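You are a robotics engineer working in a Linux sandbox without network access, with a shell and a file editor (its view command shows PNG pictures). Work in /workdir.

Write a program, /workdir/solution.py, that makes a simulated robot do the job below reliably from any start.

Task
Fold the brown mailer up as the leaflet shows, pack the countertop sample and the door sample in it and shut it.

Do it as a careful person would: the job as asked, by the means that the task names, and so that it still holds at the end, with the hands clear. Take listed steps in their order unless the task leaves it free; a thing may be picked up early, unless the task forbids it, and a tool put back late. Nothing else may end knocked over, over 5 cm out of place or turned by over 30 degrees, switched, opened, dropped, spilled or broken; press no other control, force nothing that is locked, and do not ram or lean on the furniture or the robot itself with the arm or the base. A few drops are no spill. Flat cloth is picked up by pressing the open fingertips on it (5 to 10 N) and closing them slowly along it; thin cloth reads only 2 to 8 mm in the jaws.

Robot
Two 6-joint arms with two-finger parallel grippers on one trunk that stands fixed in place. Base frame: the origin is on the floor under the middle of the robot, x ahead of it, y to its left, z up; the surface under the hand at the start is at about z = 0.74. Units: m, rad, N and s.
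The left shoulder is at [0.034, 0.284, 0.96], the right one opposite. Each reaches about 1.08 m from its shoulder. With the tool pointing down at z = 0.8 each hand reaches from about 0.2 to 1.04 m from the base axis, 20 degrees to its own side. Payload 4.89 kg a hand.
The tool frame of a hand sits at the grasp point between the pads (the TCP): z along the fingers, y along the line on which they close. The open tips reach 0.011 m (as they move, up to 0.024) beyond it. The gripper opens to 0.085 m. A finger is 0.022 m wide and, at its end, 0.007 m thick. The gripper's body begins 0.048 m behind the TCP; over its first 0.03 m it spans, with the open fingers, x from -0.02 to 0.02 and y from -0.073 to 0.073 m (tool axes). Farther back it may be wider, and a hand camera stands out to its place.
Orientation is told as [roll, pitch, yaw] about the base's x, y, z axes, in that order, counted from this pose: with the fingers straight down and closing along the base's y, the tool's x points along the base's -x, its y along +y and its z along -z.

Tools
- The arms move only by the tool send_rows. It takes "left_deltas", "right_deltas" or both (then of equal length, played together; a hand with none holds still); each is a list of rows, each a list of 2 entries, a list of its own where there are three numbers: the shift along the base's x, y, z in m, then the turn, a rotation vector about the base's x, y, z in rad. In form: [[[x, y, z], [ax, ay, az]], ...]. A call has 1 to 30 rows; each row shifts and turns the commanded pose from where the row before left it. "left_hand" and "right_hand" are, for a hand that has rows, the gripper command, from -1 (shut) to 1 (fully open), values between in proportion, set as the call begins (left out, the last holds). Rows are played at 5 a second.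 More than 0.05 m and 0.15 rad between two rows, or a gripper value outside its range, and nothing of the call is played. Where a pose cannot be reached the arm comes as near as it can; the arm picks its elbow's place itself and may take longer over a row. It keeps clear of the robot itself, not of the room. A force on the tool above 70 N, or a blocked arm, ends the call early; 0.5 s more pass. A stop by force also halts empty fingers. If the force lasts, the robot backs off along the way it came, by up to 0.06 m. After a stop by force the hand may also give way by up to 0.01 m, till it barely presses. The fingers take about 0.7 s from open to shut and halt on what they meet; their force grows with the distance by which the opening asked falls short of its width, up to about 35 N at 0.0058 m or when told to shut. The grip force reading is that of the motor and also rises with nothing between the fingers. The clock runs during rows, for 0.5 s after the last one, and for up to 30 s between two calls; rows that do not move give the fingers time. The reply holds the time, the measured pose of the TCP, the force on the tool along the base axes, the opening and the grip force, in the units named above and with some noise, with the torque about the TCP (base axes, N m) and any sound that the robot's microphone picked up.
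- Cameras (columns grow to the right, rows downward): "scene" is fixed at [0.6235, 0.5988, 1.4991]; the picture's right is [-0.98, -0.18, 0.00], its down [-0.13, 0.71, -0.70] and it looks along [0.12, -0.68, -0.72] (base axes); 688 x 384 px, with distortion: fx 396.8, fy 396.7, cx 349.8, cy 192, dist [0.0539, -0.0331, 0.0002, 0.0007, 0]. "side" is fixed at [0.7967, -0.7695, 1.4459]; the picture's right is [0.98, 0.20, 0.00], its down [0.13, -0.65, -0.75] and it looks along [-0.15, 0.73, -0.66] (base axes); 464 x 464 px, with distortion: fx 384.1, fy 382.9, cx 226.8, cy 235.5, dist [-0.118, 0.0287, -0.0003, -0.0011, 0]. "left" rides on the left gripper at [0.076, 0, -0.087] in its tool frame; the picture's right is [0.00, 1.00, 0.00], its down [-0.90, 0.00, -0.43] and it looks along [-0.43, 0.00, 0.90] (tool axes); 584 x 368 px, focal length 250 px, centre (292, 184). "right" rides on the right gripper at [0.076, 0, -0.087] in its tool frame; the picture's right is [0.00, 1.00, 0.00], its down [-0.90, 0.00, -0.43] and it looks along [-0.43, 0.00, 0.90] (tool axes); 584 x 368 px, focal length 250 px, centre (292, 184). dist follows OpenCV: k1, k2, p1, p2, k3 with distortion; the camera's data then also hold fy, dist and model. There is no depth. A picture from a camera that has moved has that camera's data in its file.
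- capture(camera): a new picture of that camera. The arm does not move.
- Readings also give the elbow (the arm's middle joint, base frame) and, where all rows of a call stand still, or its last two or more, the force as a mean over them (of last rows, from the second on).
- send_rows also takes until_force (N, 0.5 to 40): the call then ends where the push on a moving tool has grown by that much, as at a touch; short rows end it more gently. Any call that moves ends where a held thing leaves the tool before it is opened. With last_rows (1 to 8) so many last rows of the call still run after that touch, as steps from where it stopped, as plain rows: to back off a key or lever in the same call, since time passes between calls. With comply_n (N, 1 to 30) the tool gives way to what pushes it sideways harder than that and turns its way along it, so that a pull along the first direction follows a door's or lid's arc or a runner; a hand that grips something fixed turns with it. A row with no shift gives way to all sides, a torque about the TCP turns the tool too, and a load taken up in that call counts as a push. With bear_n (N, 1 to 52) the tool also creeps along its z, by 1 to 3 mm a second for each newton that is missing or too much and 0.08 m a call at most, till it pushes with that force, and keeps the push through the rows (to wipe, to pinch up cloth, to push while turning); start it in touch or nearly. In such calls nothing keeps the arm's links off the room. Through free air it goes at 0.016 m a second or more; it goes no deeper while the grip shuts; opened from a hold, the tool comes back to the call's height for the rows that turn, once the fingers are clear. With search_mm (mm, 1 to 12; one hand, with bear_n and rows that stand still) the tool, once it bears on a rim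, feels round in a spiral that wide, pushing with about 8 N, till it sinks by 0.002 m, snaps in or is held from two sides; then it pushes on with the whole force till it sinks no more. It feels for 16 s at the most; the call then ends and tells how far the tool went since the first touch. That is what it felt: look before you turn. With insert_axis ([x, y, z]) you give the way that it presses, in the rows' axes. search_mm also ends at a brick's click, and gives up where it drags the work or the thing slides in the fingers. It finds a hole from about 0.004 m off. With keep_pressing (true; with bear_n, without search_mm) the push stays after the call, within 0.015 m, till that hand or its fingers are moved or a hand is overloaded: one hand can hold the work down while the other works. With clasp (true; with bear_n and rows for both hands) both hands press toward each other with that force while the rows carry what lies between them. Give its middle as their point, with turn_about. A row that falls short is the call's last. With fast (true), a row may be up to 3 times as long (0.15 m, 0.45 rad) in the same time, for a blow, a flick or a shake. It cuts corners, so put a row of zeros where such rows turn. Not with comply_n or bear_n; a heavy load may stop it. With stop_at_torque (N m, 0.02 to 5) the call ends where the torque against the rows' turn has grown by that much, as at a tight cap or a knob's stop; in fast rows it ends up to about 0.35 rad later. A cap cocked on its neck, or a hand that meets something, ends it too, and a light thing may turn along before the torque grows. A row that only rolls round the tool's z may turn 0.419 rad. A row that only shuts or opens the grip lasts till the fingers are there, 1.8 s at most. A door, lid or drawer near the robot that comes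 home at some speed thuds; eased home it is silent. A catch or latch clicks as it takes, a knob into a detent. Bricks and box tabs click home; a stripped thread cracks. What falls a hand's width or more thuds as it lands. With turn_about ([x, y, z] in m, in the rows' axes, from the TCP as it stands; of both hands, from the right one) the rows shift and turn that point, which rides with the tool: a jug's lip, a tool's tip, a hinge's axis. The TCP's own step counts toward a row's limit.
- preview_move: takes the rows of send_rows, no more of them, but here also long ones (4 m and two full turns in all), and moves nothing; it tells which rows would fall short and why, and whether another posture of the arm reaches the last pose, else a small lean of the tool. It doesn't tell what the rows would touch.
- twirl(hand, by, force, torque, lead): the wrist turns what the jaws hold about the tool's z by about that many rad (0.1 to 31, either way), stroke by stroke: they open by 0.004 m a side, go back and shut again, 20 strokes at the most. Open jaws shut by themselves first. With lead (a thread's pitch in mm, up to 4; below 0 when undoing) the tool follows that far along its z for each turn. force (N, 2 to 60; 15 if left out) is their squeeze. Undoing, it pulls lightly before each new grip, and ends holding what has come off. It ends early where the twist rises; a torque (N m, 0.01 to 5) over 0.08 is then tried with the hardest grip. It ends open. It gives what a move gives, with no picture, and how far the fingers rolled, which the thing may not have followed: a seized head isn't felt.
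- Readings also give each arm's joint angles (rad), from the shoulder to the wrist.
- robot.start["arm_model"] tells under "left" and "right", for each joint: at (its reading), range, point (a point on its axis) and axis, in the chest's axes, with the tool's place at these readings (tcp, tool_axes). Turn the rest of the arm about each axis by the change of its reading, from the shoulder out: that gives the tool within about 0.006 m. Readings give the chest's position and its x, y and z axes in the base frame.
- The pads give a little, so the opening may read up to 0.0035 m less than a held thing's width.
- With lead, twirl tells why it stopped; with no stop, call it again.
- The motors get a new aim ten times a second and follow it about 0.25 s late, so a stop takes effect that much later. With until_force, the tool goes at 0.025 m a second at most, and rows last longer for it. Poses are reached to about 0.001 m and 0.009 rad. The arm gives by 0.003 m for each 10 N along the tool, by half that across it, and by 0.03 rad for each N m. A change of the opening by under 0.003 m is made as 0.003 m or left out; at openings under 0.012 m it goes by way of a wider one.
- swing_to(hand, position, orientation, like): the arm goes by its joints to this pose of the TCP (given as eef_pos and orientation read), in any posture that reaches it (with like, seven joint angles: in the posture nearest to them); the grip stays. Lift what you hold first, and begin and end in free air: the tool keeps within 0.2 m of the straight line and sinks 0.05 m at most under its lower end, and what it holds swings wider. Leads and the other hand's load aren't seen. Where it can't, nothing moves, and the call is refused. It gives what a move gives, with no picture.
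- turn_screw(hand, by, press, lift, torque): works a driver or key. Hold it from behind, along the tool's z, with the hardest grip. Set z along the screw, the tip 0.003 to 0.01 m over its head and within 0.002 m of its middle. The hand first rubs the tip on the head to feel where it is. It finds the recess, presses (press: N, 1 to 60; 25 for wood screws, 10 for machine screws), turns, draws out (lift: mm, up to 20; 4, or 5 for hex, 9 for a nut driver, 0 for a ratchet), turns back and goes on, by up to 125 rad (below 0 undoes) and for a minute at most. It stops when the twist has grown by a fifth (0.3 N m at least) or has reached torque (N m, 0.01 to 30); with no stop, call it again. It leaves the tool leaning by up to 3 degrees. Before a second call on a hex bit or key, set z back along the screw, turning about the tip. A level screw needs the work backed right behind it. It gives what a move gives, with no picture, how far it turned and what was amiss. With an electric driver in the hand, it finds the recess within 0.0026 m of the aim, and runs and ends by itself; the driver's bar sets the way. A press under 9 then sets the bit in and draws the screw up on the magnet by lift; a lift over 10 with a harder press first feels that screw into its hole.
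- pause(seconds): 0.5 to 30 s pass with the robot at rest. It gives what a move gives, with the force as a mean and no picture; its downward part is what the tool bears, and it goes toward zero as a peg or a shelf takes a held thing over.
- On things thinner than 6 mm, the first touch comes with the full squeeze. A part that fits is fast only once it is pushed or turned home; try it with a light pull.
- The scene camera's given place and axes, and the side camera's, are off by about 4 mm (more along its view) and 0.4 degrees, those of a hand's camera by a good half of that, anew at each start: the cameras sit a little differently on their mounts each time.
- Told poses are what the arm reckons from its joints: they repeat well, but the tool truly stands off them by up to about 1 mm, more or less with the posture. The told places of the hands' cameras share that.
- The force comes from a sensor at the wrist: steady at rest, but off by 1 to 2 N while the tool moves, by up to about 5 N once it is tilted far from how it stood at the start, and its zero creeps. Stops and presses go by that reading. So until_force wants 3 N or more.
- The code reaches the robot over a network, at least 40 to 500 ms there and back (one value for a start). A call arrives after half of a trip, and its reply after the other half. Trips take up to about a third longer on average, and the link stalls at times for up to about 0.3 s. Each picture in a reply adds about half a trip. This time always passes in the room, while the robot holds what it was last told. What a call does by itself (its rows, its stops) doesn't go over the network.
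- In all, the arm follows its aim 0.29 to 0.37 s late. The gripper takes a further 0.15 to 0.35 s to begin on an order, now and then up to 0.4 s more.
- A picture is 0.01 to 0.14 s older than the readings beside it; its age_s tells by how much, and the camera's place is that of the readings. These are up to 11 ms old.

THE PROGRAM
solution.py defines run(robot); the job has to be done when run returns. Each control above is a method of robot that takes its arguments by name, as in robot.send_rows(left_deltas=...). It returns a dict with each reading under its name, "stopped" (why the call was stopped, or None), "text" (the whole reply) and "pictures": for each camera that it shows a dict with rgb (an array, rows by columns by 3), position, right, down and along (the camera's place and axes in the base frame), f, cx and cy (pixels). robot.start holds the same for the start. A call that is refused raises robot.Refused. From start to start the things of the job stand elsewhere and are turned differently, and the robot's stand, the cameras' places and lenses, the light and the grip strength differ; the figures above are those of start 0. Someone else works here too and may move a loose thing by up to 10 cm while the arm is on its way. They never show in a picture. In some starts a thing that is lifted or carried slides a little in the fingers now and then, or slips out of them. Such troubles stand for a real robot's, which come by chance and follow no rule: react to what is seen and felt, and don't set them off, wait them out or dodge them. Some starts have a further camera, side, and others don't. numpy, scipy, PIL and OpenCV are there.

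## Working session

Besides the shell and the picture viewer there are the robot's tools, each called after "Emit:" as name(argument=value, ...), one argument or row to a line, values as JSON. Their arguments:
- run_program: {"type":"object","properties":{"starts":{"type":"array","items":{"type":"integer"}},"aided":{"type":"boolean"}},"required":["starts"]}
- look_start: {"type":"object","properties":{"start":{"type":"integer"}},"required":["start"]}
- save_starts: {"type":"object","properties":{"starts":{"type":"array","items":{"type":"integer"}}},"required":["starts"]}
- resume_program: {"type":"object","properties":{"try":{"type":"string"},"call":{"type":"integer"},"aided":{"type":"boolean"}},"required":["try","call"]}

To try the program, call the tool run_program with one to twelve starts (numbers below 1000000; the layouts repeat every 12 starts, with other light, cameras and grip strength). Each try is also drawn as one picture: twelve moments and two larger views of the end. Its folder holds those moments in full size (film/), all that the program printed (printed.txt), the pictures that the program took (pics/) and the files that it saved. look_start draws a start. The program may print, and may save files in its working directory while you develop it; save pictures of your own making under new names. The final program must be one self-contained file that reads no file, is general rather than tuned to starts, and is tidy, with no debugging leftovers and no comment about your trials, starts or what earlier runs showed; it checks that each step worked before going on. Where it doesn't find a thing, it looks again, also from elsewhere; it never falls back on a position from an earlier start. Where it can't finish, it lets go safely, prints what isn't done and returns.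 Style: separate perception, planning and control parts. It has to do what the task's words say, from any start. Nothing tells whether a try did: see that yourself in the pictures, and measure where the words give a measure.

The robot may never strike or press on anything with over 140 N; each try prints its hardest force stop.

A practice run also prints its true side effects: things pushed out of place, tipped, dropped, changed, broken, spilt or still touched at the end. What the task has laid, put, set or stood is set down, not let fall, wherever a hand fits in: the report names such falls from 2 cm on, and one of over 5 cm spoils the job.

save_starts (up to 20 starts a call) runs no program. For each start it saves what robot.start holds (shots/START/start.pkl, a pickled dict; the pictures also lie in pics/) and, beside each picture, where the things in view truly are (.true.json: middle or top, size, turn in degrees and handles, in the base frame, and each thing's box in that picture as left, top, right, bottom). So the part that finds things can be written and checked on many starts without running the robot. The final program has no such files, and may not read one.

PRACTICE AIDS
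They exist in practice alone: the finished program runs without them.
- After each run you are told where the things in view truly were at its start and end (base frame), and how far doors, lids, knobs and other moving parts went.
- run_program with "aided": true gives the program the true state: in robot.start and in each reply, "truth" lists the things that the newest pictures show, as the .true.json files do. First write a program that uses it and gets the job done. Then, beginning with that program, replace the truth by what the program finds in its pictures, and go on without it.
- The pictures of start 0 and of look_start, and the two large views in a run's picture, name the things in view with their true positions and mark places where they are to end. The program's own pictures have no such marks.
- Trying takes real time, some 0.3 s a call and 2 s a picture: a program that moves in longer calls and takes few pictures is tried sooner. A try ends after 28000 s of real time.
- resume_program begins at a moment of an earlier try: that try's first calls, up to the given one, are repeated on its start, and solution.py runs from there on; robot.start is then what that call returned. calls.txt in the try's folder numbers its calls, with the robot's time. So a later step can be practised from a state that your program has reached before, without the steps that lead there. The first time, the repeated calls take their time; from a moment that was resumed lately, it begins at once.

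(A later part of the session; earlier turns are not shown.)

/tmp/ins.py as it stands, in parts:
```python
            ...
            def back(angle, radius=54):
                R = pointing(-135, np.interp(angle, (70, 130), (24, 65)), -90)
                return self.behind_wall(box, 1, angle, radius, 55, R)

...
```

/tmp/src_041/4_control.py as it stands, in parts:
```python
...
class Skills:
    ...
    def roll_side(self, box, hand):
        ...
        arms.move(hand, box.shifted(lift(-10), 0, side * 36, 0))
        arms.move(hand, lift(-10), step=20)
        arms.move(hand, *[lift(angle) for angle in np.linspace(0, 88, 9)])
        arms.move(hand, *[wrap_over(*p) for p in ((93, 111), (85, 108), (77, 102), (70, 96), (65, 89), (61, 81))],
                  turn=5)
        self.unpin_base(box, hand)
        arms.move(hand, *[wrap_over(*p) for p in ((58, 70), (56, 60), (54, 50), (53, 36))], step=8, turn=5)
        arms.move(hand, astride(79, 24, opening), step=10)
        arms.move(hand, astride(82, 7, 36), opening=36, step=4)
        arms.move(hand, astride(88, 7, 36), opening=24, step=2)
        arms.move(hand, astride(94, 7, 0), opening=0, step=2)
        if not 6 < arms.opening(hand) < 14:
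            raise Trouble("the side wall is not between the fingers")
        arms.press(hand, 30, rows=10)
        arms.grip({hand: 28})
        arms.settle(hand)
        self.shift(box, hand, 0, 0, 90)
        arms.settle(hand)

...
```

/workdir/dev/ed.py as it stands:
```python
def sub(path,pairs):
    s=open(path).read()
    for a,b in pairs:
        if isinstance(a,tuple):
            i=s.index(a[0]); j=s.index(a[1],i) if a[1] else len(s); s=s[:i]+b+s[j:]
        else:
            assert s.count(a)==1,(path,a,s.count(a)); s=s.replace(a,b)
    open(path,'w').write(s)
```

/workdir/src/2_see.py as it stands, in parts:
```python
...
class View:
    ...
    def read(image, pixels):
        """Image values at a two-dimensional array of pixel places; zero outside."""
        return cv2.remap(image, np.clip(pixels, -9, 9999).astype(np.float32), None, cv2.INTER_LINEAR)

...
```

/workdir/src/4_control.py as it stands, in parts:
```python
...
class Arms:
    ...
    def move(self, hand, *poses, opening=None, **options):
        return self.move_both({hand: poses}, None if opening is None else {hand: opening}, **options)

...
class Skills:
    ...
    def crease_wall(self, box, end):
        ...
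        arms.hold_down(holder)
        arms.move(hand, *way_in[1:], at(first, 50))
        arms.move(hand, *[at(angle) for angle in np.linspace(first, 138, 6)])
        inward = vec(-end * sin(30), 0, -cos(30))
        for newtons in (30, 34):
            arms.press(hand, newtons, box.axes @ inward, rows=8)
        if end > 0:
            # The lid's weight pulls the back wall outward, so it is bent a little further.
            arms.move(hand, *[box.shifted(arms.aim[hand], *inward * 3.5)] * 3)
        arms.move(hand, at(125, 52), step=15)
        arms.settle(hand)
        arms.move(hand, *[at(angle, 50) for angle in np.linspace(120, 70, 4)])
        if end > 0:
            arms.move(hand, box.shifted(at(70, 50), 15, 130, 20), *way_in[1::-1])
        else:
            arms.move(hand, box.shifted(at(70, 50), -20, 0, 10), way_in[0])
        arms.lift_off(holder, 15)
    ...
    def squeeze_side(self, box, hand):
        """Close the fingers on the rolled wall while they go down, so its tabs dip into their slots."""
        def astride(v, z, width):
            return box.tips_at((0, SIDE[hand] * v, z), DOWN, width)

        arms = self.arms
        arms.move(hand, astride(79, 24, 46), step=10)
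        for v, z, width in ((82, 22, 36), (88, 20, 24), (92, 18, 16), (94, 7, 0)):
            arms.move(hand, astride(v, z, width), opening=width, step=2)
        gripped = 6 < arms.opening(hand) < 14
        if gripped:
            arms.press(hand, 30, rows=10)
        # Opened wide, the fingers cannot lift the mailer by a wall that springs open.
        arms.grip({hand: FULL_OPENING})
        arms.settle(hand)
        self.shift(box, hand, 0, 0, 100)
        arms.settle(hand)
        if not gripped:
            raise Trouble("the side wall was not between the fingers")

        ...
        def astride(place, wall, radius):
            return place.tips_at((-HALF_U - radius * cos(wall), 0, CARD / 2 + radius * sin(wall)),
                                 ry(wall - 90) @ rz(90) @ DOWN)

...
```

```bash
cd /workdir && cat dev/rolls.py; python3 dev/rolls.py '03[7-9]*'; python3 dev/rolls.py '04[01]*'
```

```text
import glob,re,sys
for d in sorted(sum([glob.glob('/workdir/runs/'+p) for p in sys.argv[1:]],[])):
    try: L=open(d+'/log.txt').read().splitlines()
    except: continue
    st={};rows=[];cur=None
    for l in L:
        if l.startswith('== '):
            if cur: print(cur)
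            cur=None
            m=re.match(r'== [56] roll the (\w)',l); side=m.group(1).upper() if m else None; k=0
        m=re.match(r'(\d+) \d+s (\w+): (.*)\|(.*)',l)
        if not m: continue
        if side and m.group(2)=='roll_side' and k==0:
            cur='%s %s c%s Fw%s Bw%s e%s/%s:'%(d.split('/')[-1].replace('start',''),side,m.group(1),st.get('Fw'),st.get('Bw'),st.get(side+'Fe'),st.get(side+'Be'))
        for a,b in re.findall(r'(\w+)=(-?\d+)',m.group(4)): st[a]=int(b)
        if side and m.group(2) in('roll_side','seat_tabs'):
            k+=1
            if k==5: cur+=' [o%s e%s/%s F%s]'%(st.get(side+'ow'),st.get(side+'Fe'),st.get(side+'Be'),re.search(r'F\[(.*?)\]',m.group(3)).group(1).split()[-1])
            if k in(6,8,10,11,12,16): cur+=' %s/%s'%(st.get(side+'wt'),st.get(side+'iw'))
            if 'click' in l: cur+='*'*l.count('click')
    if cur: print(cur)
037_3 L c213 Fw85 Bw83 e91/86: [oNone e91/86 F4] None/None
038_1 L c242 Fw86 Bw82 e90/90: [o91 e96/93 F11] 76/55 76/78 70/110 75/106 75/106 80/99**
038_1 R c270 Fw86 Bw88 e86/89: [o90 e89/89 F8] 100/30 100/55 71/109 82/99** 82/99 82/99
038_3 L c185 Fw86 Bw83 e90/88: [o91 e96/94 F14] 88/44 95/60 70/110 77/103 77/100 85/94**
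038_3 R c214 Fw88 Bw88 e88/87: [o90 e88/90 F11] 100/30 100/57 71/109 78/102 78/100 88/91**
038_6 L c191 Fw86 Bw85 e90/90: [o90 e90/90 F10] 95/38 97/57 71/109 73/107 76/103 92/88**
038_6 R c229 Fw88 Bw88 e86/88: [o90 e89/88 F3] 100/28 100/54 73/107 76/105 78/102 87/92**
040_28 L c179 Fw86 Bw82 e90/88: [o91 e97/93 F11] 83/48 91/64 70/110 82/98** 82/98 95/86
040_28 R c207 Fw88 Bw87 e87/87: [o90 e89/89 F3] 100/33 100/56 73/107 80/100** 80/100 94/86
040_29 L c182 Fw85 Bw82 e90/86: [o91 e97/94 F11] 78/55 81/76 70/110 74/107 74/107 92/88**
040_29 R c212 Fw88 Bw88 e88/86: [o90 e90/89 F4] 100/32 100/56 70/110 75/105 75/103 94/86**
040_31 L c181 Fw86 Bw84 e90/86: [o91 e94/92 F11] 86/46 94/62 71/110 76/105 76/102 95/86**
040_31 R c209 Fw86 Bw88 e88/86: [o90 e90/90 F9] 100/30 100/56 72/108 78/103 78/100 94/86**
040_34 L c202 Fw86 Bw83 e91/88: [o91 e93/92 F13] 80/54 91/64 70/110 81/99** 81/99 94/86
040_34 R c231 Fw86 Bw87 e88/87: [o90 e90/89 F5] 100/31 100/56 73/100 73/107 73/107 78/102**
041_48 L c183 Fw86 Bw84 e90/88: [o90 e90/91 F10] 89/43 95/60 71/109 82/98** 82/98 94/87
041_48 R c213 Fw88 Bw88 e87/89: [o90 e89/89 F13] 100/31 100/56 73/107 76/104 76/101 94/86**
041_49 L c210 Fw86 Bw82 e90/87: [o90 e90/91 F7] 84/47 94/61 71/109 81/99** 81/99 95/86
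041_49 R c238 Fw86 Bw86 e88/86: [o90 e90/90 F8] 100/29 100/55 71/109 80/100** 80/100 94/87
041_50 L c183 Fw86 Bw84 e91/87: [o91 e95/94 F12] 91/42 96/60 70/110 79/101 79/99** 90/90
041_50 R c212 Fw88 Bw87 e89/88: [o90 e89/90 F11] 100/31 100/57 73/107 81/99** 81/99 94/87
041_51 L c186 Fw85 Bw82 e90/87: [o91 e96/93 F10] 76/57 76/78 70/110 74/106 74/106 92/88**
041_51 R c216 Fw88 Bw88 e88/86: [o90 e88/89 F13] 100/32 100/56 71/110 81/99** 81/99 94/86
041_54 L c199 Fw87 Bw86 e91/88: [o90 e91/88 F10] 98/31 98/58 74/98 70/110 72/108 76/103**
041_54 R c229 Fw87 Bw88 e88/88: [o90 e90/88 F1] 100/31 100/57 71/109 78/102 80/99 94/86**
041_56 L c182 Fw87 Bw84 e91/91: [o90 e91/91 F12] 91/42 98/57 71/109 71/109 75/104 94/87**
041_56 R c211 Fw87 Bw88 e88/89: [o90 e88/89 F2] 100/32 100/56 73/107 81/99** 81/99 94/86
041_57 L c160 Fw86 Bw81 e90/87: [o91 e97/93 F13] 72/62 72/84 69/111 69/111 64/100 68/112
041_59 L c205 Fw85 Bw81 e90/86: [o91 e96/93 F9] 73/62 73/82 69/111 69/111 69/111 69/111
```

```bash
cd /workdir && awk '/== 8 /,/== 9 /' runs/049_start74/log.txt | cut -c1-190; grep -E "LOOK|err " runs/049_start7[45]/log.txt runs/049_start83/log.txt | grep -E "Bw=9|Bw=8" | grep -v Low | cut -c1-150 | head -30
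```

```text
== 8 pack the samples from call 306
307 538s stand_aside: l [-92 260 290] F[0 0 -1] o85 |
308 541s pick: r [81 -242 137] F[1 0 0] o85 |
310 542s take: r [109 -241 100] F[0 0 0] o85 |
311 544s grip_sample: r [109 -241 55] F[1 0 1] o63 |
312 546s grip_sample: r [109 -241 29] F[1 0 1] o63 |
313 549s grip_sample: r [109 -241 29] F[1 0 1] o50 |
315 550s lift_sample: r [109 -241 43] F[1 0 -2] o50 | countertop@[762 -177 763 0 0]
   HELD take 0.0 err [ 0.7 -1.  -0.1] 0
316 551s put_in: r [56 -230 62] F[2 0 0] o26 | countertop@[761 -177 749 1 0] STOP stopped in row 5 (right hand): the held thing left the tool;
!! pack the countertop sample: the sample has slipped out of the fingers
317 553s attempt: r [56 -230 62] F[2 0 0] o37 |
318 555s attempt: r [50 -230 86] F[1 0 0] o37 |
319 556s attempt: r [37 -230 145] F[1 0 0] o37 |
320 557s attempt: l [-92 260 290] F[0 1 0] o85 |
321 558s attempt: r [37 -230 205] F[2 0 0] o37 |
322 560s look: l [-66 123 255] F[0 0 1] o85 r [-64 -125 254] F[2 0 1] o85 |
   LOOK 0.2s [650.1  65.6] -0.3 Fw=90 Bw=90 LBe=90 LFe=90 Low=90 Lwt=89 Liw=90 RBe=90 RFe=90 Row=89 Rwt=90 Riw=90
   err [0.1 0.6] -0.3 Lwt=89(94) Liw=90(85)
   INSIDE set() {'door': (array([   6.9, -297.9]), -27)}
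325 562s find_sample: l [-73 249 314] F[0 0 0] o85 r [-70 -250 315] F[1 1 0] o85 |
328 565s look: l [-66 124 255] F[0 1 2] o85 r [-65 -125 254] F[2 0 1] o85 |
   LOOK 0.2s [650.1  65.6] -0.3 Fw=90 Bw=90 LBe=90 LFe=90 Low=90 Lwt=89 Liw=90 RBe=90 RFe=90 Row=89 Rwt=90 Riw=90
   err [0.1 0.6] -0.3 Lwt=89(94) Liw=90(85) Riw=90(86)
331 567s stand_aside: l [-91 259 290] F[0 0 -1] o85 |
332 570s pick: r [85 -240 137] F[1 -1 0] o85 |
334 571s take: r [108 -240 100] F[1 0 0] o85 |
335 573s grip_sample: r [107 -241 56] F[1 0 0] o63 |
336 575s grip_sample: r [108 -241 30] F[2 0 1] o63 |
337 577s grip_sample: r [108 -241 30] F[1 0 1] o50 |
339 578s lift_sample: r [108 -241 43] F[2 0 -3] o50 | countertop@[761 -177 763 1 0]
   HELD take 0.0 err [ 0.6 -1.5 -0.2] 0
340 580s put_in: r [45 -228 62] F[2 0 0] o16 | countertop@[760 -178 749 4 0] STOP stopped in row 5 (right hand): the held thing left the tool;
!! pack the countertop sample: the sample has slipped out of the fingers
341 582s attempt: r [45 -228 62] F[2 0 0] o26 |
342 583s attempt: r [40 -228 86] F[1 0 0] o26 |
343 585s attempt: r [26 -229 144] F[1 0 -1] o26 |
344 586s attempt: l [-91 259 290] F[0 -1 -1] o85 |
345 587s attempt: r [26 -228 205] F[1 0 0] o26 |
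346 588s look: l [-66 123 254] F[0 0 2] o85 r [-65 -125 254] F[2 0 1] o85 |
   LOOK 0.2s [650.3  65.8] -0.3 Fw=90 Bw=90 LBe=90 LFe=90 Low=90 Lwt=90 Liw=91 RBe=90 RFe=90 Row=89 Rwt=90 Riw=90
   err [0.3 0.8] -0.3 Lwt=90(94) Liw=91(85) Riw=90(86)
   INSIDE set() {'door': (array([   6.7, -298.1]), -27)}
349 591s find_sample: l [-73 250 314] F[0 0 1] o85 r [-70 -250 314] F[1 1 0] o85 |
352 593s look: l [-66 123 255] F[1 0 2] o85 r [-65 -125 255] F[2 0 1] o85 |
   LOOK 0.2s [650.1  65.5] -0.4 Fw=90 Bw=90 LBe=90 LFe=90 Low=90 Lwt=89 Liw=91 RBe=90 RFe=90 Row=89 Rwt=90 Riw=91
   err [0.1 0.5] -0.4 Lwt=89(94) Liw=91(85) Riw=91(86)
355 595s stand_aside: l [-92 259 290] F[0 0 -1] o85 |
356 598s pick: r [84 -244 136] F[1 0 0] o85 |
358 600s take: r [108 -243 100] F[1 0 0] o85 |
359 601s grip_sample: r [108 -243 56] F[1 0 1] o63 |
360 603s grip_sample: r [108 -243 30] F[1 0 0] o63 |
361 604s grip_sample: r [108 -243 30] F[0 0 0] o50 |
363 606s lift_sample: r [108 -243 44] F[1 0 -3] o50 | countertop@[760 -179 763 4 0]
   HELD take 0.0 err [ 0.2 -1.5 -0.7] 0
364 608s put_in: r [-16 -215 62] F[2 0 -2] o50 | countertop@[636 -151 781 0 0]
365 609s check_hold: r [-16 -215 62] F[2 0 -2] o50 |
   HELD same err [-0.3 -1.1 -1.1] 0
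367 612s put_in: r [-1 23 111] F[1 0 -2] o50 | countertop@[653 88 830 -1 0]
368 613s check_hold: r [-1 23 111] F[1 0 -2] o50 |
   HELD same err [ 0.4 -0.5 -0.9] 0
370 615s put_in: r [-1 23 104] F[1 0 -2] o50 | countertop@[653 88 823 0 0]
371 618s put_in: r [-1 23 34] F[2 0 0] o50 | countertop@[653 87 752 0 0]
372 620s put_in: r [-1 23 33] F[1 0 1] o58 |
373 621s put_in: r [-1 23 72] F[1 0 -1] o58 |
374 622s put_in: r [-17 22 141] F[2 0 -1] o58 |
375 624s look: l [-65 123 255] F[0 0 2] o85 r [-64 -125 255] F[1 0 1] o85 |
   LOOK 0.2s [650.2  66.5] -0.3 Fw=90 Bw=90 LBe=90 LFe=90 Low=90 Lwt=89 Liw=91 RBe=90 RFe=90 Row=89 Rwt=90 Riw=91
   err [0.2 1.5] -0.3 Lwt=89(94) Liw=91(85) Riw=91(86)
   INSIDE {'countertop sample'} {'door': (array([   6.9, -298.8]), -27), 'coun': (array([ 2.2, 21.2]), 0)}
378 626s stand_aside: l [-92 259 290] F[1 0 -1] o85 |
379 628s push_aside: r [-5 -25 73] F[1 0 0] o0 |
380 630s push_aside: r [-5 -25 33] F[1 0 0] o0 |
381 632s push_aside: r [-6 21 33] F[2 -2 0] o0 | countertop@[654 124 752 0 0]
382 633s push_aside: r [-21 9 123] F[1 -1 0] o0 |
383 635s look: l [-66 123 254] F[0 0 2] o85 r [-64 -125 254] F[2 1 0] o85 |
   LOOK 0.2s [650.1  66.6] -0.3 Fw=90 Bw=90 LBe=89 LFe=90 Low=91 Lwt=89 Liw=90 RBe=90 RFe=90 Row=89 Rwt=90 Riw=91
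   err [0.1 0.6] -0.3 Lwt=89(94) Liw=90(85) Riw=91(86)
   INSIDE {'countertop sample'} {'door': (array([   6.9, -298.9]), -27), 'coun': (array([ 2.7, 58.6]), 0)}
386 638s stand_aside: l [-91 260 290] F[0 0 -2] o85 |
387 640s pick: r [-19 -286 136] F[1 0 1] o85 |
389 642s take: r [4 -299 100] F[1 0 0] o85 |
390 644s grip_sample: r [4 -298 56] F[1 0 0] o63 |
391 646s grip_sample: r [5 -299 30] F[1 0 0] o63 |
392 647s grip_sample: r [5 -299 30] F[1 0 0] o50 |
394 649s lift_sample: r [4 -299 44] F[1 -1 -1] o50 | door@[655 -234 763 -28 0]
   HELD take 0.0 err [-0.6 -0.5 -1.1] 0
395 651s put_in: r [-17 -214 63] F[2 -1 -1] o50 | door@[635 -148 782 0 1]
396 652s check_hold: r [-17 -215 63] F[1 -1 0] o50 |
   HELD same err [-1.1 -1.  -0.7] 1
398 655s put_in: r [-2 -23 110] F[1 -1 0] o50 | door@[651 43 829 0 0]
399 656s check_hold: r [-2 -23 110] F[1 0 -1] o50 |
   HELD same err [-0.8 -0.6 -1.1] 0
401 657s put_in: r [-1 -23 105] F[1 -1 0] o50 | door@[652 42 824 0 0]
402 661s put_in: r [-1 -23 34] F[2 0 1] o50 | door@[653 42 753 0 0]
403 663s put_in: r [-1 -23 33] F[1 0 0] o58 |
404 664s put_in: r [-1 -23 73] F[1 0 -1] o58 |
405 665s put_in: r [-16 -23 142] F[1 0 0] o58 |
406 667s look: l [-65 124 255] F[0 0 1] o85 r [-64 -124 254] F[1 0 1] o85 |
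   LOOK 0.2s [650.1  66.5] -0.3 Fw=90 Bw=90 LBe=89 LFe=90 Low=90 Lwt=88 Liw=90 RBe=90 RFe=90 Row=89 Rwt=90 Riw=91
   err [0.1 0.5] -0.3 Lwt=88(94) Liw=90(85) Riw=91(86)
   INSIDE {'door sample', 'countertop sample'} {'coun': (array([ 2.6, 58.1]), 1), 'door': (array([  3. , -23.5]), 0)}
== 9 shut the lid from call 408
runs/049_start74/log.txt:   LOOK 0.7s [541.3  62.8] 1.7 Fw=46 Bw=90 LBe=-31 RBe=-32
runs/049_start74/log.txt:   LOOK 0.5s [544.9  62.9] 2.6 Fw=83 Bw=90 LBe=-31 LFe=-16 RBe=-31 RFe=-16
runs/049_start74/log.txt:   LOOK 1.2s [543.4  63.7] 2.7 Fw=73 Bw=81 LBe=-31 LFe=-16 RBe=89 RFe=86
runs/049_start74/log.txt:   LOOK 0.5s [545.2  63.5] -0.3 Fw=84 Bw=88 LBe=85 LFe=89 RBe=89 RFe=86
runs/049_start75/log.txt:   LOOK 0.4s [541.8 -14.7] 2.5 Fw=48 Bw=87 lid=2 LBe=-29 RBe=-29
runs/049_start75/log.txt:   LOOK 0.6s [546.  -14.7] 3.4 Fw=81 Bw=87 lid=2 LBe=-29 LFe=-13 RBe=-29 RFe=-14
runs/049_start75/log.txt:   LOOK 0.5s [542.7 -13.7] 0.3 Fw=84 Bw=86 lid=2 LBe=84 LFe=87 RBe=86 RFe=84
runs/049_start83/log.txt:   LOOK 0.6s [542.7 -16.5] 1.3 Fw=46 Bw=91 LBe=-32 RBe=-31
runs/049_start83/log.txt:   LOOK 0.5s [546.3 -16.7] 2.3 Fw=82 Bw=90 LBe=-33 LFe=-14 RBe=-31 RFe=-16
runs/049_start83/log.txt:   LOOK 1.3s [544.3 -16.6] 2.4 Fw=73 Bw=81 LBe=-33 LFe=-14 RBe=87 RFe=88
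runs/049_start83/log.txt:   LOOK 0.5s [545.9 -15.5] 0.2 Fw=85 Bw=90 LBe=87 LFe=87 RBe=87 RFe=88
```

```bash
cd /workdir
python3 - <<'E'
exec(open('/workdir/dev/ed.py').read())
sub('/workdir/src/4_control.py',[
('''"""Close the fingers on the rolled wall while they go down, so its tabs dip into their slots."""''',
 '''"""Squeeze the rolled wall at its foot and push it down, so that its tabs dip into their slots."""'''),
('''        for v, z, width in ((82, 22, 36), (88, 20, 24), (92, 18, 16), (94, 7, 0)):
            arms.move(hand, astride(v, z, width), opening=width, step=2)
''','''        arms.move(hand, astride(82, 7, 36), opening=36, step=4)
        arms.move(hand, astride(88, 7, 36), opening=24, step=2)
        arms.move(hand, astride(94, 7, 0), opening=0, step=2)
'''),
('*inward * 3.5','*inward * 3'),
])
E
./mk && python3 dev/dry.py 036_start3 | tail -3
```

```text
Stopped: could not shut the lid.
Not done: shut the lid.
calls 272 robot time 531 cpu 9
```

Emit:
run_program(
  starts=[80,78,73,72],
  aided=true,
)

```text
start 80: the program ran to its end; ended at 598 s after 360 calls; force stops 0; side effects: none; picture: runs/050_start80/film.png
truly, at the start (base frame, m): brown mailer middle [0.672, 0.061, 0.741], turned -96.0 degrees; countertop sample middle [0.816, -0.162, 0.749], turned 26.0 degrees; brown mailer inside top [0.676, 0.06, 0.743], turned -96.0 degrees; door sample middle [0.698, -0.276, 0.749], turned -50.0 degrees; brown mailer right inner wall middle [0.651, -0.14, 0.741], turned to 0.0 degrees (shut 90.0, open 0.0); brown mailer right wall top middle [0.655, -0.105, 0.741], turned to 0.0 degrees (shut 90.0, open 0.0); brown mailer right front ear middle [0.567, -0.051, 0.741], turned to -0.0 degrees (shut 90.0, open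 0.0); brown mailer right outer wall middle [0.658, -0.07, 0.741], turned to 0.0 degrees (shut 90.0, open 0.0); brown mailer left front ear middle [0.593, 0.192, 0.741], turned to -0.0 degrees (shut 90.0, open 0.0); brown mailer front wall middle [0.579, 0.071, 0.741], turned to 0.0 degrees (shut 90.0, open 0.0); brown mailer left outer wall middle [0.686, 0.191, 0.741], turned to 0.0 degrees (shut 90.0, open 0.0); brown mailer right back ear middle [0.751, -0.071, 0.741], turned to 0.0 degrees (shut 90.0, open 0.0); brown mailer left wall top middle [0.689, 0.227, 0.741], turned to 0.0 degrees (shut 90.0, open 0.0); brown mailer left inner wall middle [0.693, 0.262, 0.741], turned to 0.0 degrees (shut 90.0, open 0.0); filter bowl middle [0.69, -0.6, 0.846], turned -90.0 degrees; brown mailer left back ear middle [0.777, 0.173, 0.741], turned to 0.0 degrees (shut 90.0, open 0.0)
truly, at the end (base frame, m): brown mailer middle [0.654, 0.021, 0.741], turned -90.0 degrees; countertop sample middle [0.655, 0.081, 0.752], turned -2.0 degrees; brown mailer inside top [0.658, 0.021, 0.743], turned -90.0 degrees; brown mailer left wall top middle [0.655, 0.116, 0.806], turned to 91.5 degrees (shut 90.0, open 0.0); brown mailer right wall top middle [0.653, -0.075, 0.806], turned to 92.1 degrees (shut 90.0, open 0.0); brown mailer left front ear middle [0.62, 0.116, 0.773], turned to 89.5 degrees (shut 90.0, open 0.0); brown mailer right front ear middle [0.619, -0.074, 0.773], turned to 89.5 degrees (shut 90.0, open 0.0); brown mailer left lid wing middle [0.655, 0.108, 0.78], turned to 89.1 degrees (shut 90.0, open 0.0); brown mailer right lid wing middle [0.654, -0.067, 0.78], turned to 89.0 degrees (shut 90.0, open 0.0); brown mailer left outer wall middle [0.655, 0.119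, 0.774], turned to 89.6 degrees (shut 90.0, open 0.0); brown mailer right outer wall middle [0.653, -0.078, 0.774], turned to 89.6 degrees (shut 90.0, open 0.0); brown mailer left inner wall middle [0.655, 0.112, 0.774], turned to 87.9 degrees (shut 90.0, open 0.0); brown mailer right inner wall middle [0.653, -0.071, 0.774], turned to 87.3 degrees (shut 90.0, open 0.0); brown mailer lid middle [0.654, 0.021, 0.804], turned to 91.1 degrees (shut 90.0, open 0.0); brown mailer left back ear middle [0.688, 0.115, 0.772], turned to 89.6 degrees (shut 90.0, open 0.0); brown mailer right back ear middle [0.687, -0.075, 0.772], turned to 89.6 degrees (shut 90.0, open 0.0)
truly, parts that move: brown mailer right inner wall turns from 90 (shut) to 0 (open) degrees: 0 at the start, 0 to 108.6 on the way, 87.3 at the end; brown mailer right wall top turns from 90 (shut) to 0 (open) degrees: 0 at the start, -0.8 to 99.6 on the way, 92.1 at the end; brown mailer right front ear turns from 90 (shut) to 0 (open) degrees: -0 at the start, -34.1 to 167.1 on the way, 89.5 at the end; brown mailer right outer wall turns from 90 (shut) to 0 (open) degrees: 0 at the start, 0 to 90.4 on the way, 89.6 at the end; brown mailer left front ear turns from 90 (shut) to 0 (open) degrees: -0 at the start, -34.1 to 172 on the way, 89.5 at the end; brown mailer front wall turns from 90 (shut) to 0 (open) degrees: 0 at the start, -1.4 to 151.2 on the way, 89.2 at the end; brown mailer left outer wall turns from 90 (shut) to 0 (open) degrees: 0 at the start, -0.1 to 90.5 on the way, 89.6 at the end; brown mailer right back ear turns from 90 (shut) to 0 (open) degrees: 0 at the start, -56.2 to 170.1 on the way, 89.6 at the end
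The mailer is folded, packed and shut.

start 78: the program ran to its end; ended at 649 s after 372 calls; force stops 0; side effects: none; picture: runs/050_start78/film.png
truly, at the start (base frame, m): brown mailer middle [0.716, 0.046, 0.741], turned -104.0 degrees; countertop sample middle [0.689, -0.273, 0.749], turned -70.0 degrees; brown mailer inside top [0.72, 0.045, 0.743], turned -104.0 degrees; door sample middle [0.923, -0.247, 0.749], turned 137.0 degrees; brown mailer right inner wall middle [0.668, -0.15, 0.741], turned to 0.0 degrees (shut 90.0, open 0.0); brown mailer left front ear middle [0.656, 0.187, 0.741], turned to -0.0 degrees (shut 90.0, open 0.0); brown mailer right wall top middle [0.677, -0.116, 0.741], turned to 0.0 degrees (shut 90.0, open 0.0); white insert cup middle [0.645, 0.41, 0.773], turned -92.0 degrees; brown mailer right front ear middle [0.597, -0.051, 0.741], turned to -0.0 degrees (shut 90.0, open 0.0); brown mailer left wall top middle [0.756, 0.208, 0.741], turned to 0.0 degrees (shut 90.0, open 0.0); brown mailer right outer wall middle [0.685, -0.081, 0.741], turned to 0.0 degrees (shut 90.0, open 0.0); brown mailer left outer wall middle [0.748, 0.173, 0.741], turned to 0.0 degrees (shut 90.0, open 0.0); brown mailer left inner wall middle [0.765, 0.242, 0.741], turned to 0.0 degrees (shut 90.0, open 0.0); teal insert cup middle [0.732, 0.41, 0.773], turned -84.0 degrees; brown mailer front wall middle [0.625, 0.069, 0.741], turned to 0.0 degrees (shut 90.0, open 0.0); brown mailer right back ear middle [0.777, -0.095, 0.741], turned to 0.0 degrees (shut 90.0, open 0.0)
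truly, at the end (base frame, m): brown mailer middle [0.661, -0.019, 0.741], turned -90.0 degrees; countertop sample middle [0.661, 0.04, 0.752], turned 0.0 degrees; brown mailer inside top [0.665, -0.019, 0.743], turned -90.0 degrees; door sample middle [0.66, -0.042, 0.752], turned 180.0 degrees; brown mailer right wall top middle [0.661, -0.114, 0.806], turned to 93.3 degrees (shut 90.0, open 0.0); brown mailer left wall top middle [0.661, 0.076, 0.806], turned to 91.2 degrees (shut 90.0, open 0.0); brown mailer right front ear middle [0.627, -0.114, 0.773], turned to 89.5 degrees (shut 90.0, open 0.0); brown mailer left front ear middle [0.627, 0.076, 0.773], turned to 89.5 degrees (shut 90.0, open 0.0); brown mailer right lid wing middle [0.661, -0.106, 0.78], turned to 89.1 degrees (shut 90.0, open 0.0); brown mailer left lid wing middle [0.662, 0.069, 0.78], turned to 89.1 degrees (shut 90.0, open 0.0); brown mailer right outer wall middle [0.661, -0.117, 0.774], turned to 89.6 degrees (shut 90.0, open 0.0); brown mailer left outer wall middle [0.661, 0.08, 0.774], turned to 89.6 degrees (shut 90.0, open 0.0); brown mailer right inner wall middle [0.661, -0.11, 0.774], turned to 86.0 degrees (shut 90.0, open 0.0); brown mailer left inner wall middle [0.661, 0.073, 0.774], turned to 88.2 degrees (shut 90.0, open 0.0); brown mailer lid middle [0.662, -0.019, 0.804], turned to 91.2 degrees (shut 90.0, open 0.0); brown mailer right back ear middle [0.694, -0.114, 0.772], turned to 89.6 degrees (shut 90.0, open 0.0)
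truly, parts that move: brown mailer right inner wall turns from 90 (shut) to 0 (open) degrees: 0 at the start, 0 to 109.6 on the way, 86 at the end; brown mailer left front ear turns from 90 (shut) to 0 (open) degrees: -0 at the start, -34.8 to 172 on the way, 89.5 at the end; brown mailer right wall top turns from 90 (shut) to 0 (open) degrees: 0 at the start, -0.7 to 99.7 on the way, 93.3 at the end; brown mailer right front ear turns from 90 (shut) to 0 (open) degrees: -0 at the start, -34.8 to 167.1 on the way, 89.5 at the end; brown mailer left wall top turns from 90 (shut) to 0 (open) degrees: 0 at the start, -1 to 99.1 on the way, 91.2 at the end; brown mailer right outer wall turns from 90 (shut) to 0 (open) degrees: 0 at the start, 0 to 90.4 on the way, 89.6 at the end; brown mailer left outer wall turns from 90 (shut) to 0 (open) degrees: 0 at the start, -0.1 to 90.4 on the way, 89.6 at the end; brown mailer left inner wall turns from 90 (shut) to 0 (open) degrees: 0 at the start, 0 to 109 on the way, 88.2 at the end
The mailer is folded, packed and shut.

start 73: the program ran to its end; ended at 724 s after 383 calls; force stops 0; side effects: none; picture: runs/050_start73/film.png
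truly, at the start (base frame, m): brown mailer middle [0.735, 0.235, 0.741], turned 47.0 degrees; countertop sample middle [0.719, -0.032, 0.749], turned 104.0 degrees; brown mailer inside top [0.732, 0.238, 0.743], turned 47.0 degrees; door sample middle [0.925, -0.031, 0.749], turned 76.0 degrees; brown mailer lid middle [0.599, 0.362, 0.741], turned to -0.0 degrees (shut 90.0, open 0.0); brown mailer back wall middle [0.666, 0.299, 0.741], turned to -0.0 degrees (shut 90.0, open 0.0); brown mailer tuck flap middle [0.534, 0.423, 0.741], turned to -0.0 degrees (shut 90.0, open 0.0); brown mailer right lid wing middle [0.674, 0.444, 0.741], turned to 0.0 degrees (shut 90.0, open 0.0); brown mailer left lid wing middle [0.522, 0.281, 0.741], turned to 0.0 degrees (shut 90.0, open 0.0); brown mailer right back ear middle [0.751, 0.388, 0.741], turned to 0.0 degrees (shut 90.0, open 0.0); brown mailer left back ear middle [0.584, 0.209, 0.741], turned to 0.0 degrees (shut 90.0, open 0.0); white insert cup middle [0.645, 0.61, 0.773], turned -92.0 degrees; brown mailer right outer wall middle [0.824, 0.331, 0.741], turned to 0.0 degrees (shut 90.0, open 0.0); brown mailer left outer wall middle [0.646, 0.139, 0.741], turned to 0.0 degrees (shut 90.0, open 0.0); brown mailer right wall top middle [0.849, 0.357, 0.741], turned to 0.0 degrees (shut 90.0, open 0.0); brown mailer left wall top middle [0.621, 0.113, 0.741], turned to 0.0 degrees (shut 90.0, open 0.0)
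truly, at the end (base frame, m): brown mailer middle [0.664, 0.151, 0.741], turned -90.0 degrees; countertop sample middle [0.663, 0.209, 0.752], turned 1.0 degrees; brown mailer inside top [0.668, 0.151, 0.743], turned -90.0 degrees; door sample middle [0.662, 0.128, 0.752], turned 0.0 degrees; brown mailer right wall top middle [0.664, 0.056, 0.806], turned to 92.2 degrees (shut 90.0, open 0.0); brown mailer left wall top middle [0.664, 0.246, 0.806], turned to 92.3 degrees (shut 90.0, open 0.0); brown mailer right front ear middle [0.63, 0.056, 0.773], turned to 89.5 degrees (shut 90.0, open 0.0); brown mailer left front ear middle [0.63, 0.246, 0.773], turned to 89.5 degrees (shut 90.0, open 0.0); brown mailer right lid wing middle [0.665, 0.063, 0.78], turned to 89.0 degrees (shut 90.0, open 0.0); brown mailer left lid wing middle [0.665, 0.238, 0.78], turned to 89.1 degrees (shut 90.0, open 0.0); brown mailer right outer wall middle [0.664, 0.052, 0.774], turned to 89.6 degrees (shut 90.0, open 0.0); brown mailer left outer wall middle [0.664, 0.249, 0.774], turned to 89.6 degrees (shut 90.0, open 0.0); brown mailer right inner wall middle [0.664, 0.059, 0.774], turned to 87.2 degrees (shut 90.0, open 0.0); brown mailer left inner wall middle [0.664, 0.242, 0.774], turned to 87.0 degrees (shut 90.0, open 0.0); brown mailer lid middle [0.664, 0.151, 0.804], turned to 91.1 degrees (shut 90.0, open 0.0); brown mailer right back ear middle [0.697, 0.056, 0.772], turned to 89.6 degrees (shut 90.0, open 0.0)
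truly, parts that move: brown mailer lid turns from 90 (shut) to 0 (open) degrees: -0 at the start, -0 to 91.1 on the way, 91.1 at the end; brown mailer back wall turns from 90 (shut) to 0 (open) degrees: -0 at the start, -1 to 158.3 on the way, 91.2 at the end; brown mailer tuck flap turns from 90 (shut) to 0 (open) degrees: -0 at the start, -1.6 to 116.1 on the way, 88.6 at the end; brown mailer right lid wing turns from 90 (shut) to 0 (open) degrees: 0 at the start, -2.6 to 92.3 on the way, 89 at the end; brown mailer left lid wing turns from 90 (shut) to 0 (open) degrees: 0 at the start, 0 to 91.2 on the way, 89.1 at the end; brown mailer right back ear turns from 90 (shut) to 0 (open) degrees: 0 at the start, -59.9 to 168.5 on the way, 89.6 at the end; brown mailer left back ear turns from 90 (shut) to 0 (open) degrees: 0 at the start, -59.9 to 169.2 on the way, 89.6 at the end; brown mailer right outer wall turns from 90 (shut) to 0 (open) degrees: 0 at the start, 0 to 90.4 on the way, 89.6 at the end
The mailer is folded, packed and shut.

start 72: the program ran to its end; ended at 587 s after 352 calls; force stops 0; side effects: none; picture: runs/050_start72/film.png
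truly, at the start (base frame, m): brown mailer middle [0.664, 0.028, 0.741], turned -64.0 degrees; countertop sample middle [0.655, -0.338, 0.749], turned -58.0 degrees; brown mailer inside top [0.668, 0.03, 0.743], turned -64.0 degrees; door sample middle [0.865, -0.178, 0.749], turned -117.0 degrees; brown mailer right front ear middle [0.635, -0.123, 0.741], turned to -0.0 degrees (shut 90.0, open 0.0); brown mailer left inner wall middle [0.575, 0.21, 0.741], turned to 0.0 degrees (shut 90.0, open 0.0); brown mailer left wall top middle [0.591, 0.178, 0.741], turned to 0.0 degrees (shut 90.0, open 0.0); brown mailer left outer wall middle [0.607, 0.146, 0.741], turned to 0.0 degrees (shut 90.0, open 0.0); brown mailer left front ear middle [0.527, 0.097, 0.741], turned to -0.0 degrees (shut 90.0, open 0.0); brown mailer right inner wall middle [0.754, -0.153, 0.741], turned to 0.0 degrees (shut 90.0, open 0.0); brown mailer right wall top middle [0.738, -0.122, 0.741], turned to 0.0 degrees (shut 90.0, open 0.0); brown mailer right outer wall middle [0.722, -0.09, 0.741], turned to 0.0 degrees (shut 90.0, open 0.0); brown mailer left back ear middle [0.694, 0.179, 0.741], turned to 0.0 degrees (shut 90.0, open 0.0); brown mailer front wall middle [0.58, -0.013, 0.741], turned to 0.0 degrees (shut 90.0, open 0.0); white insert cup middle [0.595, 0.41, 0.773], turned -92.0 degrees; filter bowl middle [0.69, -0.6, 0.846], turned -90.0 degrees
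truly, at the end (base frame, m): brown mailer middle [0.655, -0.012, 0.741], turned -89.0 degrees; countertop sample middle [0.659, 0.046, 0.752], turned -4.0 degrees; brown mailer inside top [0.659, -0.012, 0.743], turned -89.0 degrees; door sample middle [0.653, -0.034, 0.752], turned -180.0 degrees; brown mailer left wall top middle [0.654, 0.083, 0.806], turned to 91.2 degrees (shut 90.0, open 0.0); brown mailer right wall top middle [0.656, -0.108, 0.806], turned to 92.4 degrees (shut 90.0, open 0.0); brown mailer left front ear middle [0.619, 0.082, 0.773], turned to 89.5 degrees (shut 90.0, open 0.0); brown mailer right front ear middle [0.621, -0.108, 0.773], turned to 89.5 degrees (shut 90.0, open 0.0); brown mailer left lid wing middle [0.654, 0.075, 0.78], turned to 88.0 degrees (shut 90.0, open 0.0); brown mailer right lid wing middle [0.656, -0.1, 0.78], turned to 89.0 degrees (shut 90.0, open 0.0); brown mailer left outer wall middle [0.654, 0.086, 0.774], turned to 89.6 degrees (shut 90.0, open 0.0); brown mailer left inner wall middle [0.654, 0.08, 0.774], turned to 89.1 degrees (shut 90.0, open 0.0); brown mailer right outer wall middle [0.656, -0.111, 0.774], turned to 89.6 degrees (shut 90.0, open 0.0); brown mailer right inner wall middle [0.656, -0.104, 0.774], turned to 87.0 degrees (shut 90.0, open 0.0); brown mailer lid middle [0.655, -0.012, 0.804], turned to 91.1 degrees (shut 90.0, open 0.0); brown mailer left back ear middle [0.687, 0.083, 0.772], turned to 89.6 degrees (shut 90.0, open 0.0)
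truly, parts that move: brown mailer right front ear turns from 90 (shut) to 0 (open) degrees: -0 at the start, -33.8 to 168.3 on the way, 89.5 at the end; brown mailer left inner wall turns from 90 (shut) to 0 (open) degrees: 0 at the start, 0 to 110.5 on the way, 89.1 at the end; brown mailer left wall top turns from 90 (shut) to 0 (open) degrees: 0 at the start, -0.8 to 97 on the way, 91.2 at the end; brown mailer left outer wall turns from 90 (shut) to 0 (open) degrees: 0 at the start, -0.1 to 90.4 on the way, 89.6 at the end; brown mailer left front ear turns from 90 (shut) to 0 (open) degrees: -0 at the start, -33.8 to 172 on the way, 89.5 at the end; brown mailer right inner wall turns from 90 (shut) to 0 (open) degrees: 0 at the start, 0 to 108.5 on the way, 87 at the end; brown mailer right wall top turns from 90 (shut) to 0 (open) degrees: 0 at the start, -0.8 to 99.6 on the way, 92.4 at the end; brown mailer right outer wall turns from 90 (shut) to 0 (open) degrees: 0 at the start, 0 to 90.4 on the way, 89.6 at the end
The mailer is folded, packed and shut.
```

View /workdir/runs/050_start80/film.png

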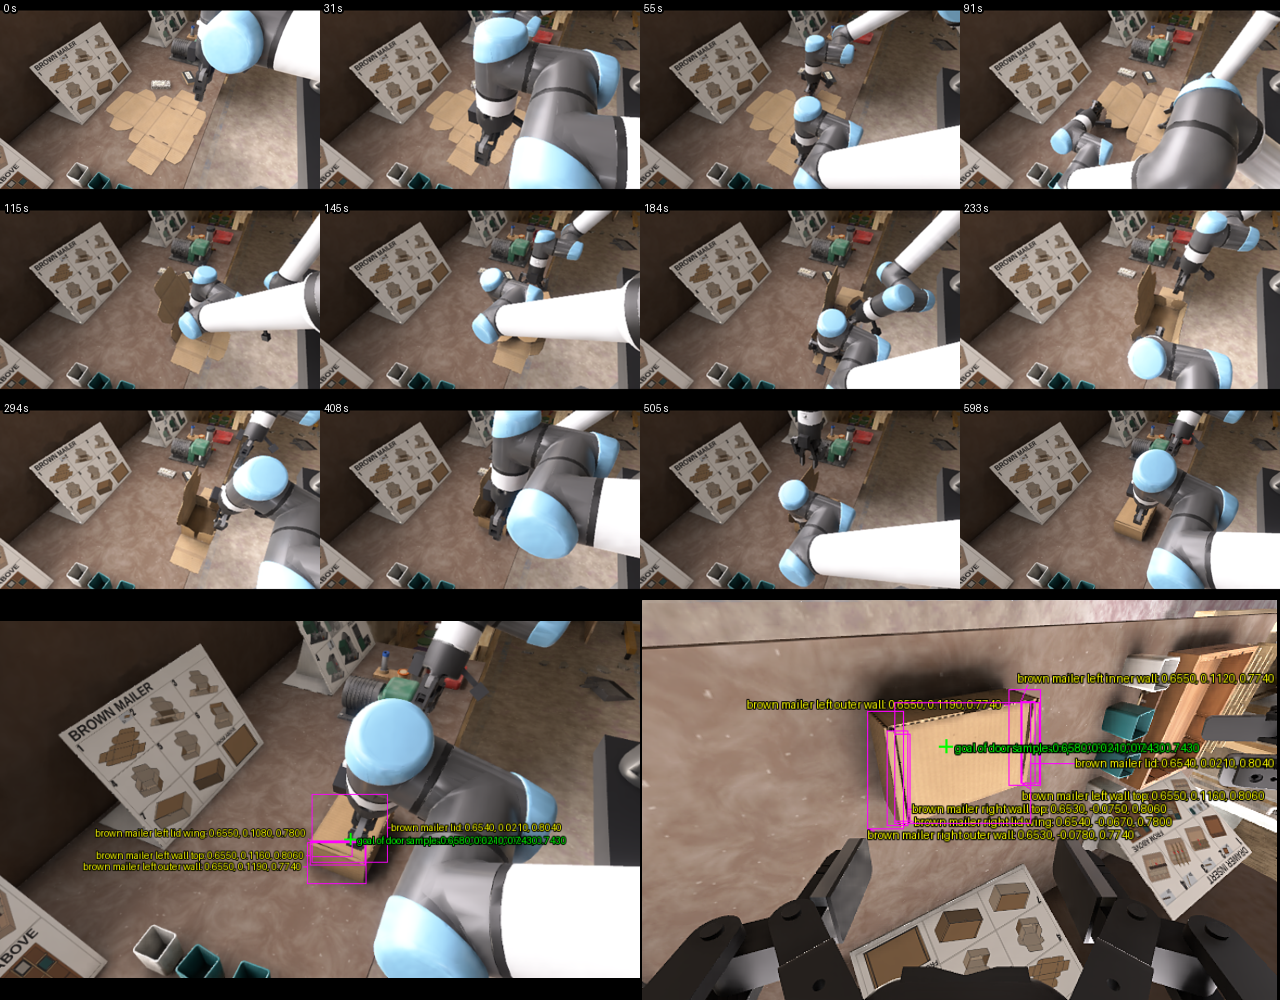

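```bash
cd /workdir; cp -r src /tmp/src_050; awk 'length>110{print FILENAME":"FNR": "length}' src/*.py; grep -n "apart" src/*.py | head -20; python3 -m pyflakes --version 2>&1 | head -1; grep -n "#" src/*.py | grep -v "====" | cut -c1-150
```

```text
src/2_see.py:326: 111
src/2_see.py:443: 112
src/2_see.py:489: 115
src/2_see.py:504: 117
src/2_see.py:514: 111
src/3_plan.py:95: 111
src/3_plan.py:243: 113
src/3_plan.py:256: 111
src/4_control.py:129: 111
src/4_control.py:233: 116
src/4_control.py:261: 113
src/4_control.py:317: 117
src/4_control.py:452: 118
src/4_control.py:476: 116
src/4_control.py:479: 115
src/4_control.py:509: 111
src/4_control.py:516: 112
src/4_control.py:528: 120
src/4_control.py:539: 112
src/5_job.py:25: 119
src/5_job.py:30: 112
src/5_job.py:371: 113
src/5_job.py:396: 114
src/1_model.py:156:def apart(one, other):
src/2_see.py:488:    """The samples that lie flat on the box's floor; in its shade they are not told apart."""
src/2_see.py:495:                and all(apart(sample, other) > 42 for other in found)):
src/3_plan.py:88:        """How many of the paths' poses the arms get to while staying apart."""
src/3_plan.py:258:    apart = ndimage.map_coordinates(table.room, cells[:, :2].T, order=0, mode="nearest")
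src/3_plan.py:259:    return min(min(gap.min() for gap in gaps), apart.min() + 20)
src/5_job.py:72:        for roll, apart in ((-80, 170), (80, 210)):
src/5_job.py:73:            views += self.views_from({hand: Pose(frame.world((50, side * apart, 310)), rz(side * roll) @ DOWN)
src/5_job.py:111:                if name in self.samples and apart(sample, self.samples[name]) < 140}
src/5_job.py:121:            inside.sort(key=lambda sample: apart(sample, self.samples[other]))
src/5_job.py:169:                if apart(sample, self.samples[name]) < 20:
python3.13: No module named pyflakes
src/1_model.py:25:# Shapes
src/2_see.py:2:# Perception
src/2_see.py:5:# The table: a frame on its front edge, its free cells, each cell's distance to a standing
src/2_see.py:6:# thing, and how much higher than that frame each hand feels the top.
src/2_see.py:144:# The countertop sample is grey all over; of the door sample only the top face is.
src/2_see.py:522:    # Glare may wipe the pattern out, so only a clearly better match counts as a slip.
src/3_plan.py:2:# Planning
src/3_plan.py:110:# ---- Where the work is done -----------------------------------------------------------
src/3_plan.py:164:# Inner corners of the blank's outline: a fingertip's place in each, and the way out of it.
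src/3_plan.py:227:# ---- Samples --------------------------------------------------------------------------
src/3_plan.py:229:# A grasp: the hand, its pose, the sample's pose in the tool's frame and, once it is
src/3_plan.py:230:# gripped, the pattern that the hand's camera sees on it.
src/4_control.py:2:# Control
src/4_control.py:55:                # Empty fingers that come off the card are reported as losing a load.
src/4_control.py:184:    # ---- Moving the flat blank ----
src/4_control.py:197:    # ---- Front and back wall ----
src/4_control.py:274:            # The lid's weight pulls the back wall outward, so it is bent a little further.
src/4_control.py:298:    # ---- Ears and side walls ----
src/4_control.py:359:        # The base stays pinned till the upper finger bears on the wall.
src/4_control.py:367:            # A wall that was rolled before and has sprung open is caught from the side.
src/4_control.py:388:        # Opened wide, the fingers cannot lift the mailer by a wall that springs open.
src/4_control.py:423:    # ---- Lid ----
src/4_control.py:544:    # ---- Samples ----
src/5_job.py:2:# The job
src/5_job.py:17:    # ---- Looking ----
src/5_job.py:127:    # ---- Trying ----
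src/5_job.py:148:    # ---- Samples ----
src/5_job.py:259:    # ---- The leaflet's steps ----
```

```bash
cd /workdir && python3 - <<'E'
exec(open('/workdir/dev/ed.py').read())
sub('/workdir/src/3_plan.py',[('    apart = ndimage.map_coordinates(','    room = ndimage.map_coordinates('),('apart.min() + 20','room.min() + 20')])
sub('/workdir/src/5_job.py',[('for roll, apart in','for roll, aside in'),('side * apart, 310','side * aside, 310')])
E
./mk && python3 dev/dry.py 036_start3 | tail -2; ./mk final && wc solution.py && tail -25 solution.py
```

```text
Not done: shut the lid.
calls 272 robot time 531 cpu 10
  2073  11533 100251 solution.py
                ("lay the blank at the table's edge", self.lay_out),
                ("raise the front and back wall", self.raise_walls),
                ("fold the right ears", lambda: self.fold_ears("right")),
                ("fold the left ears", lambda: self.fold_ears("left")),
                ("roll the left side", lambda: self.roll_side("left")),
                ("roll the right side", lambda: self.roll_side("right")),
                ("slide the box onto the table", self.draw_in),
                ("pack the samples", self.pack),
                ("shut the lid", self.shut)]

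    def run(self):
        stages = self.stages()
        for k, (_, stage) in enumerate(stages):
            try:
                stage()
            except Trouble as trouble:
                back_away(self.arms)
                print(f"Stopped: {trouble}.")
                print("Not done: " + "; ".join(name for name, _ in stages[k:]) + ".")
                return
        print("The mailer is folded, packed and shut.")


def run(robot):
    Job(robot).run()
```

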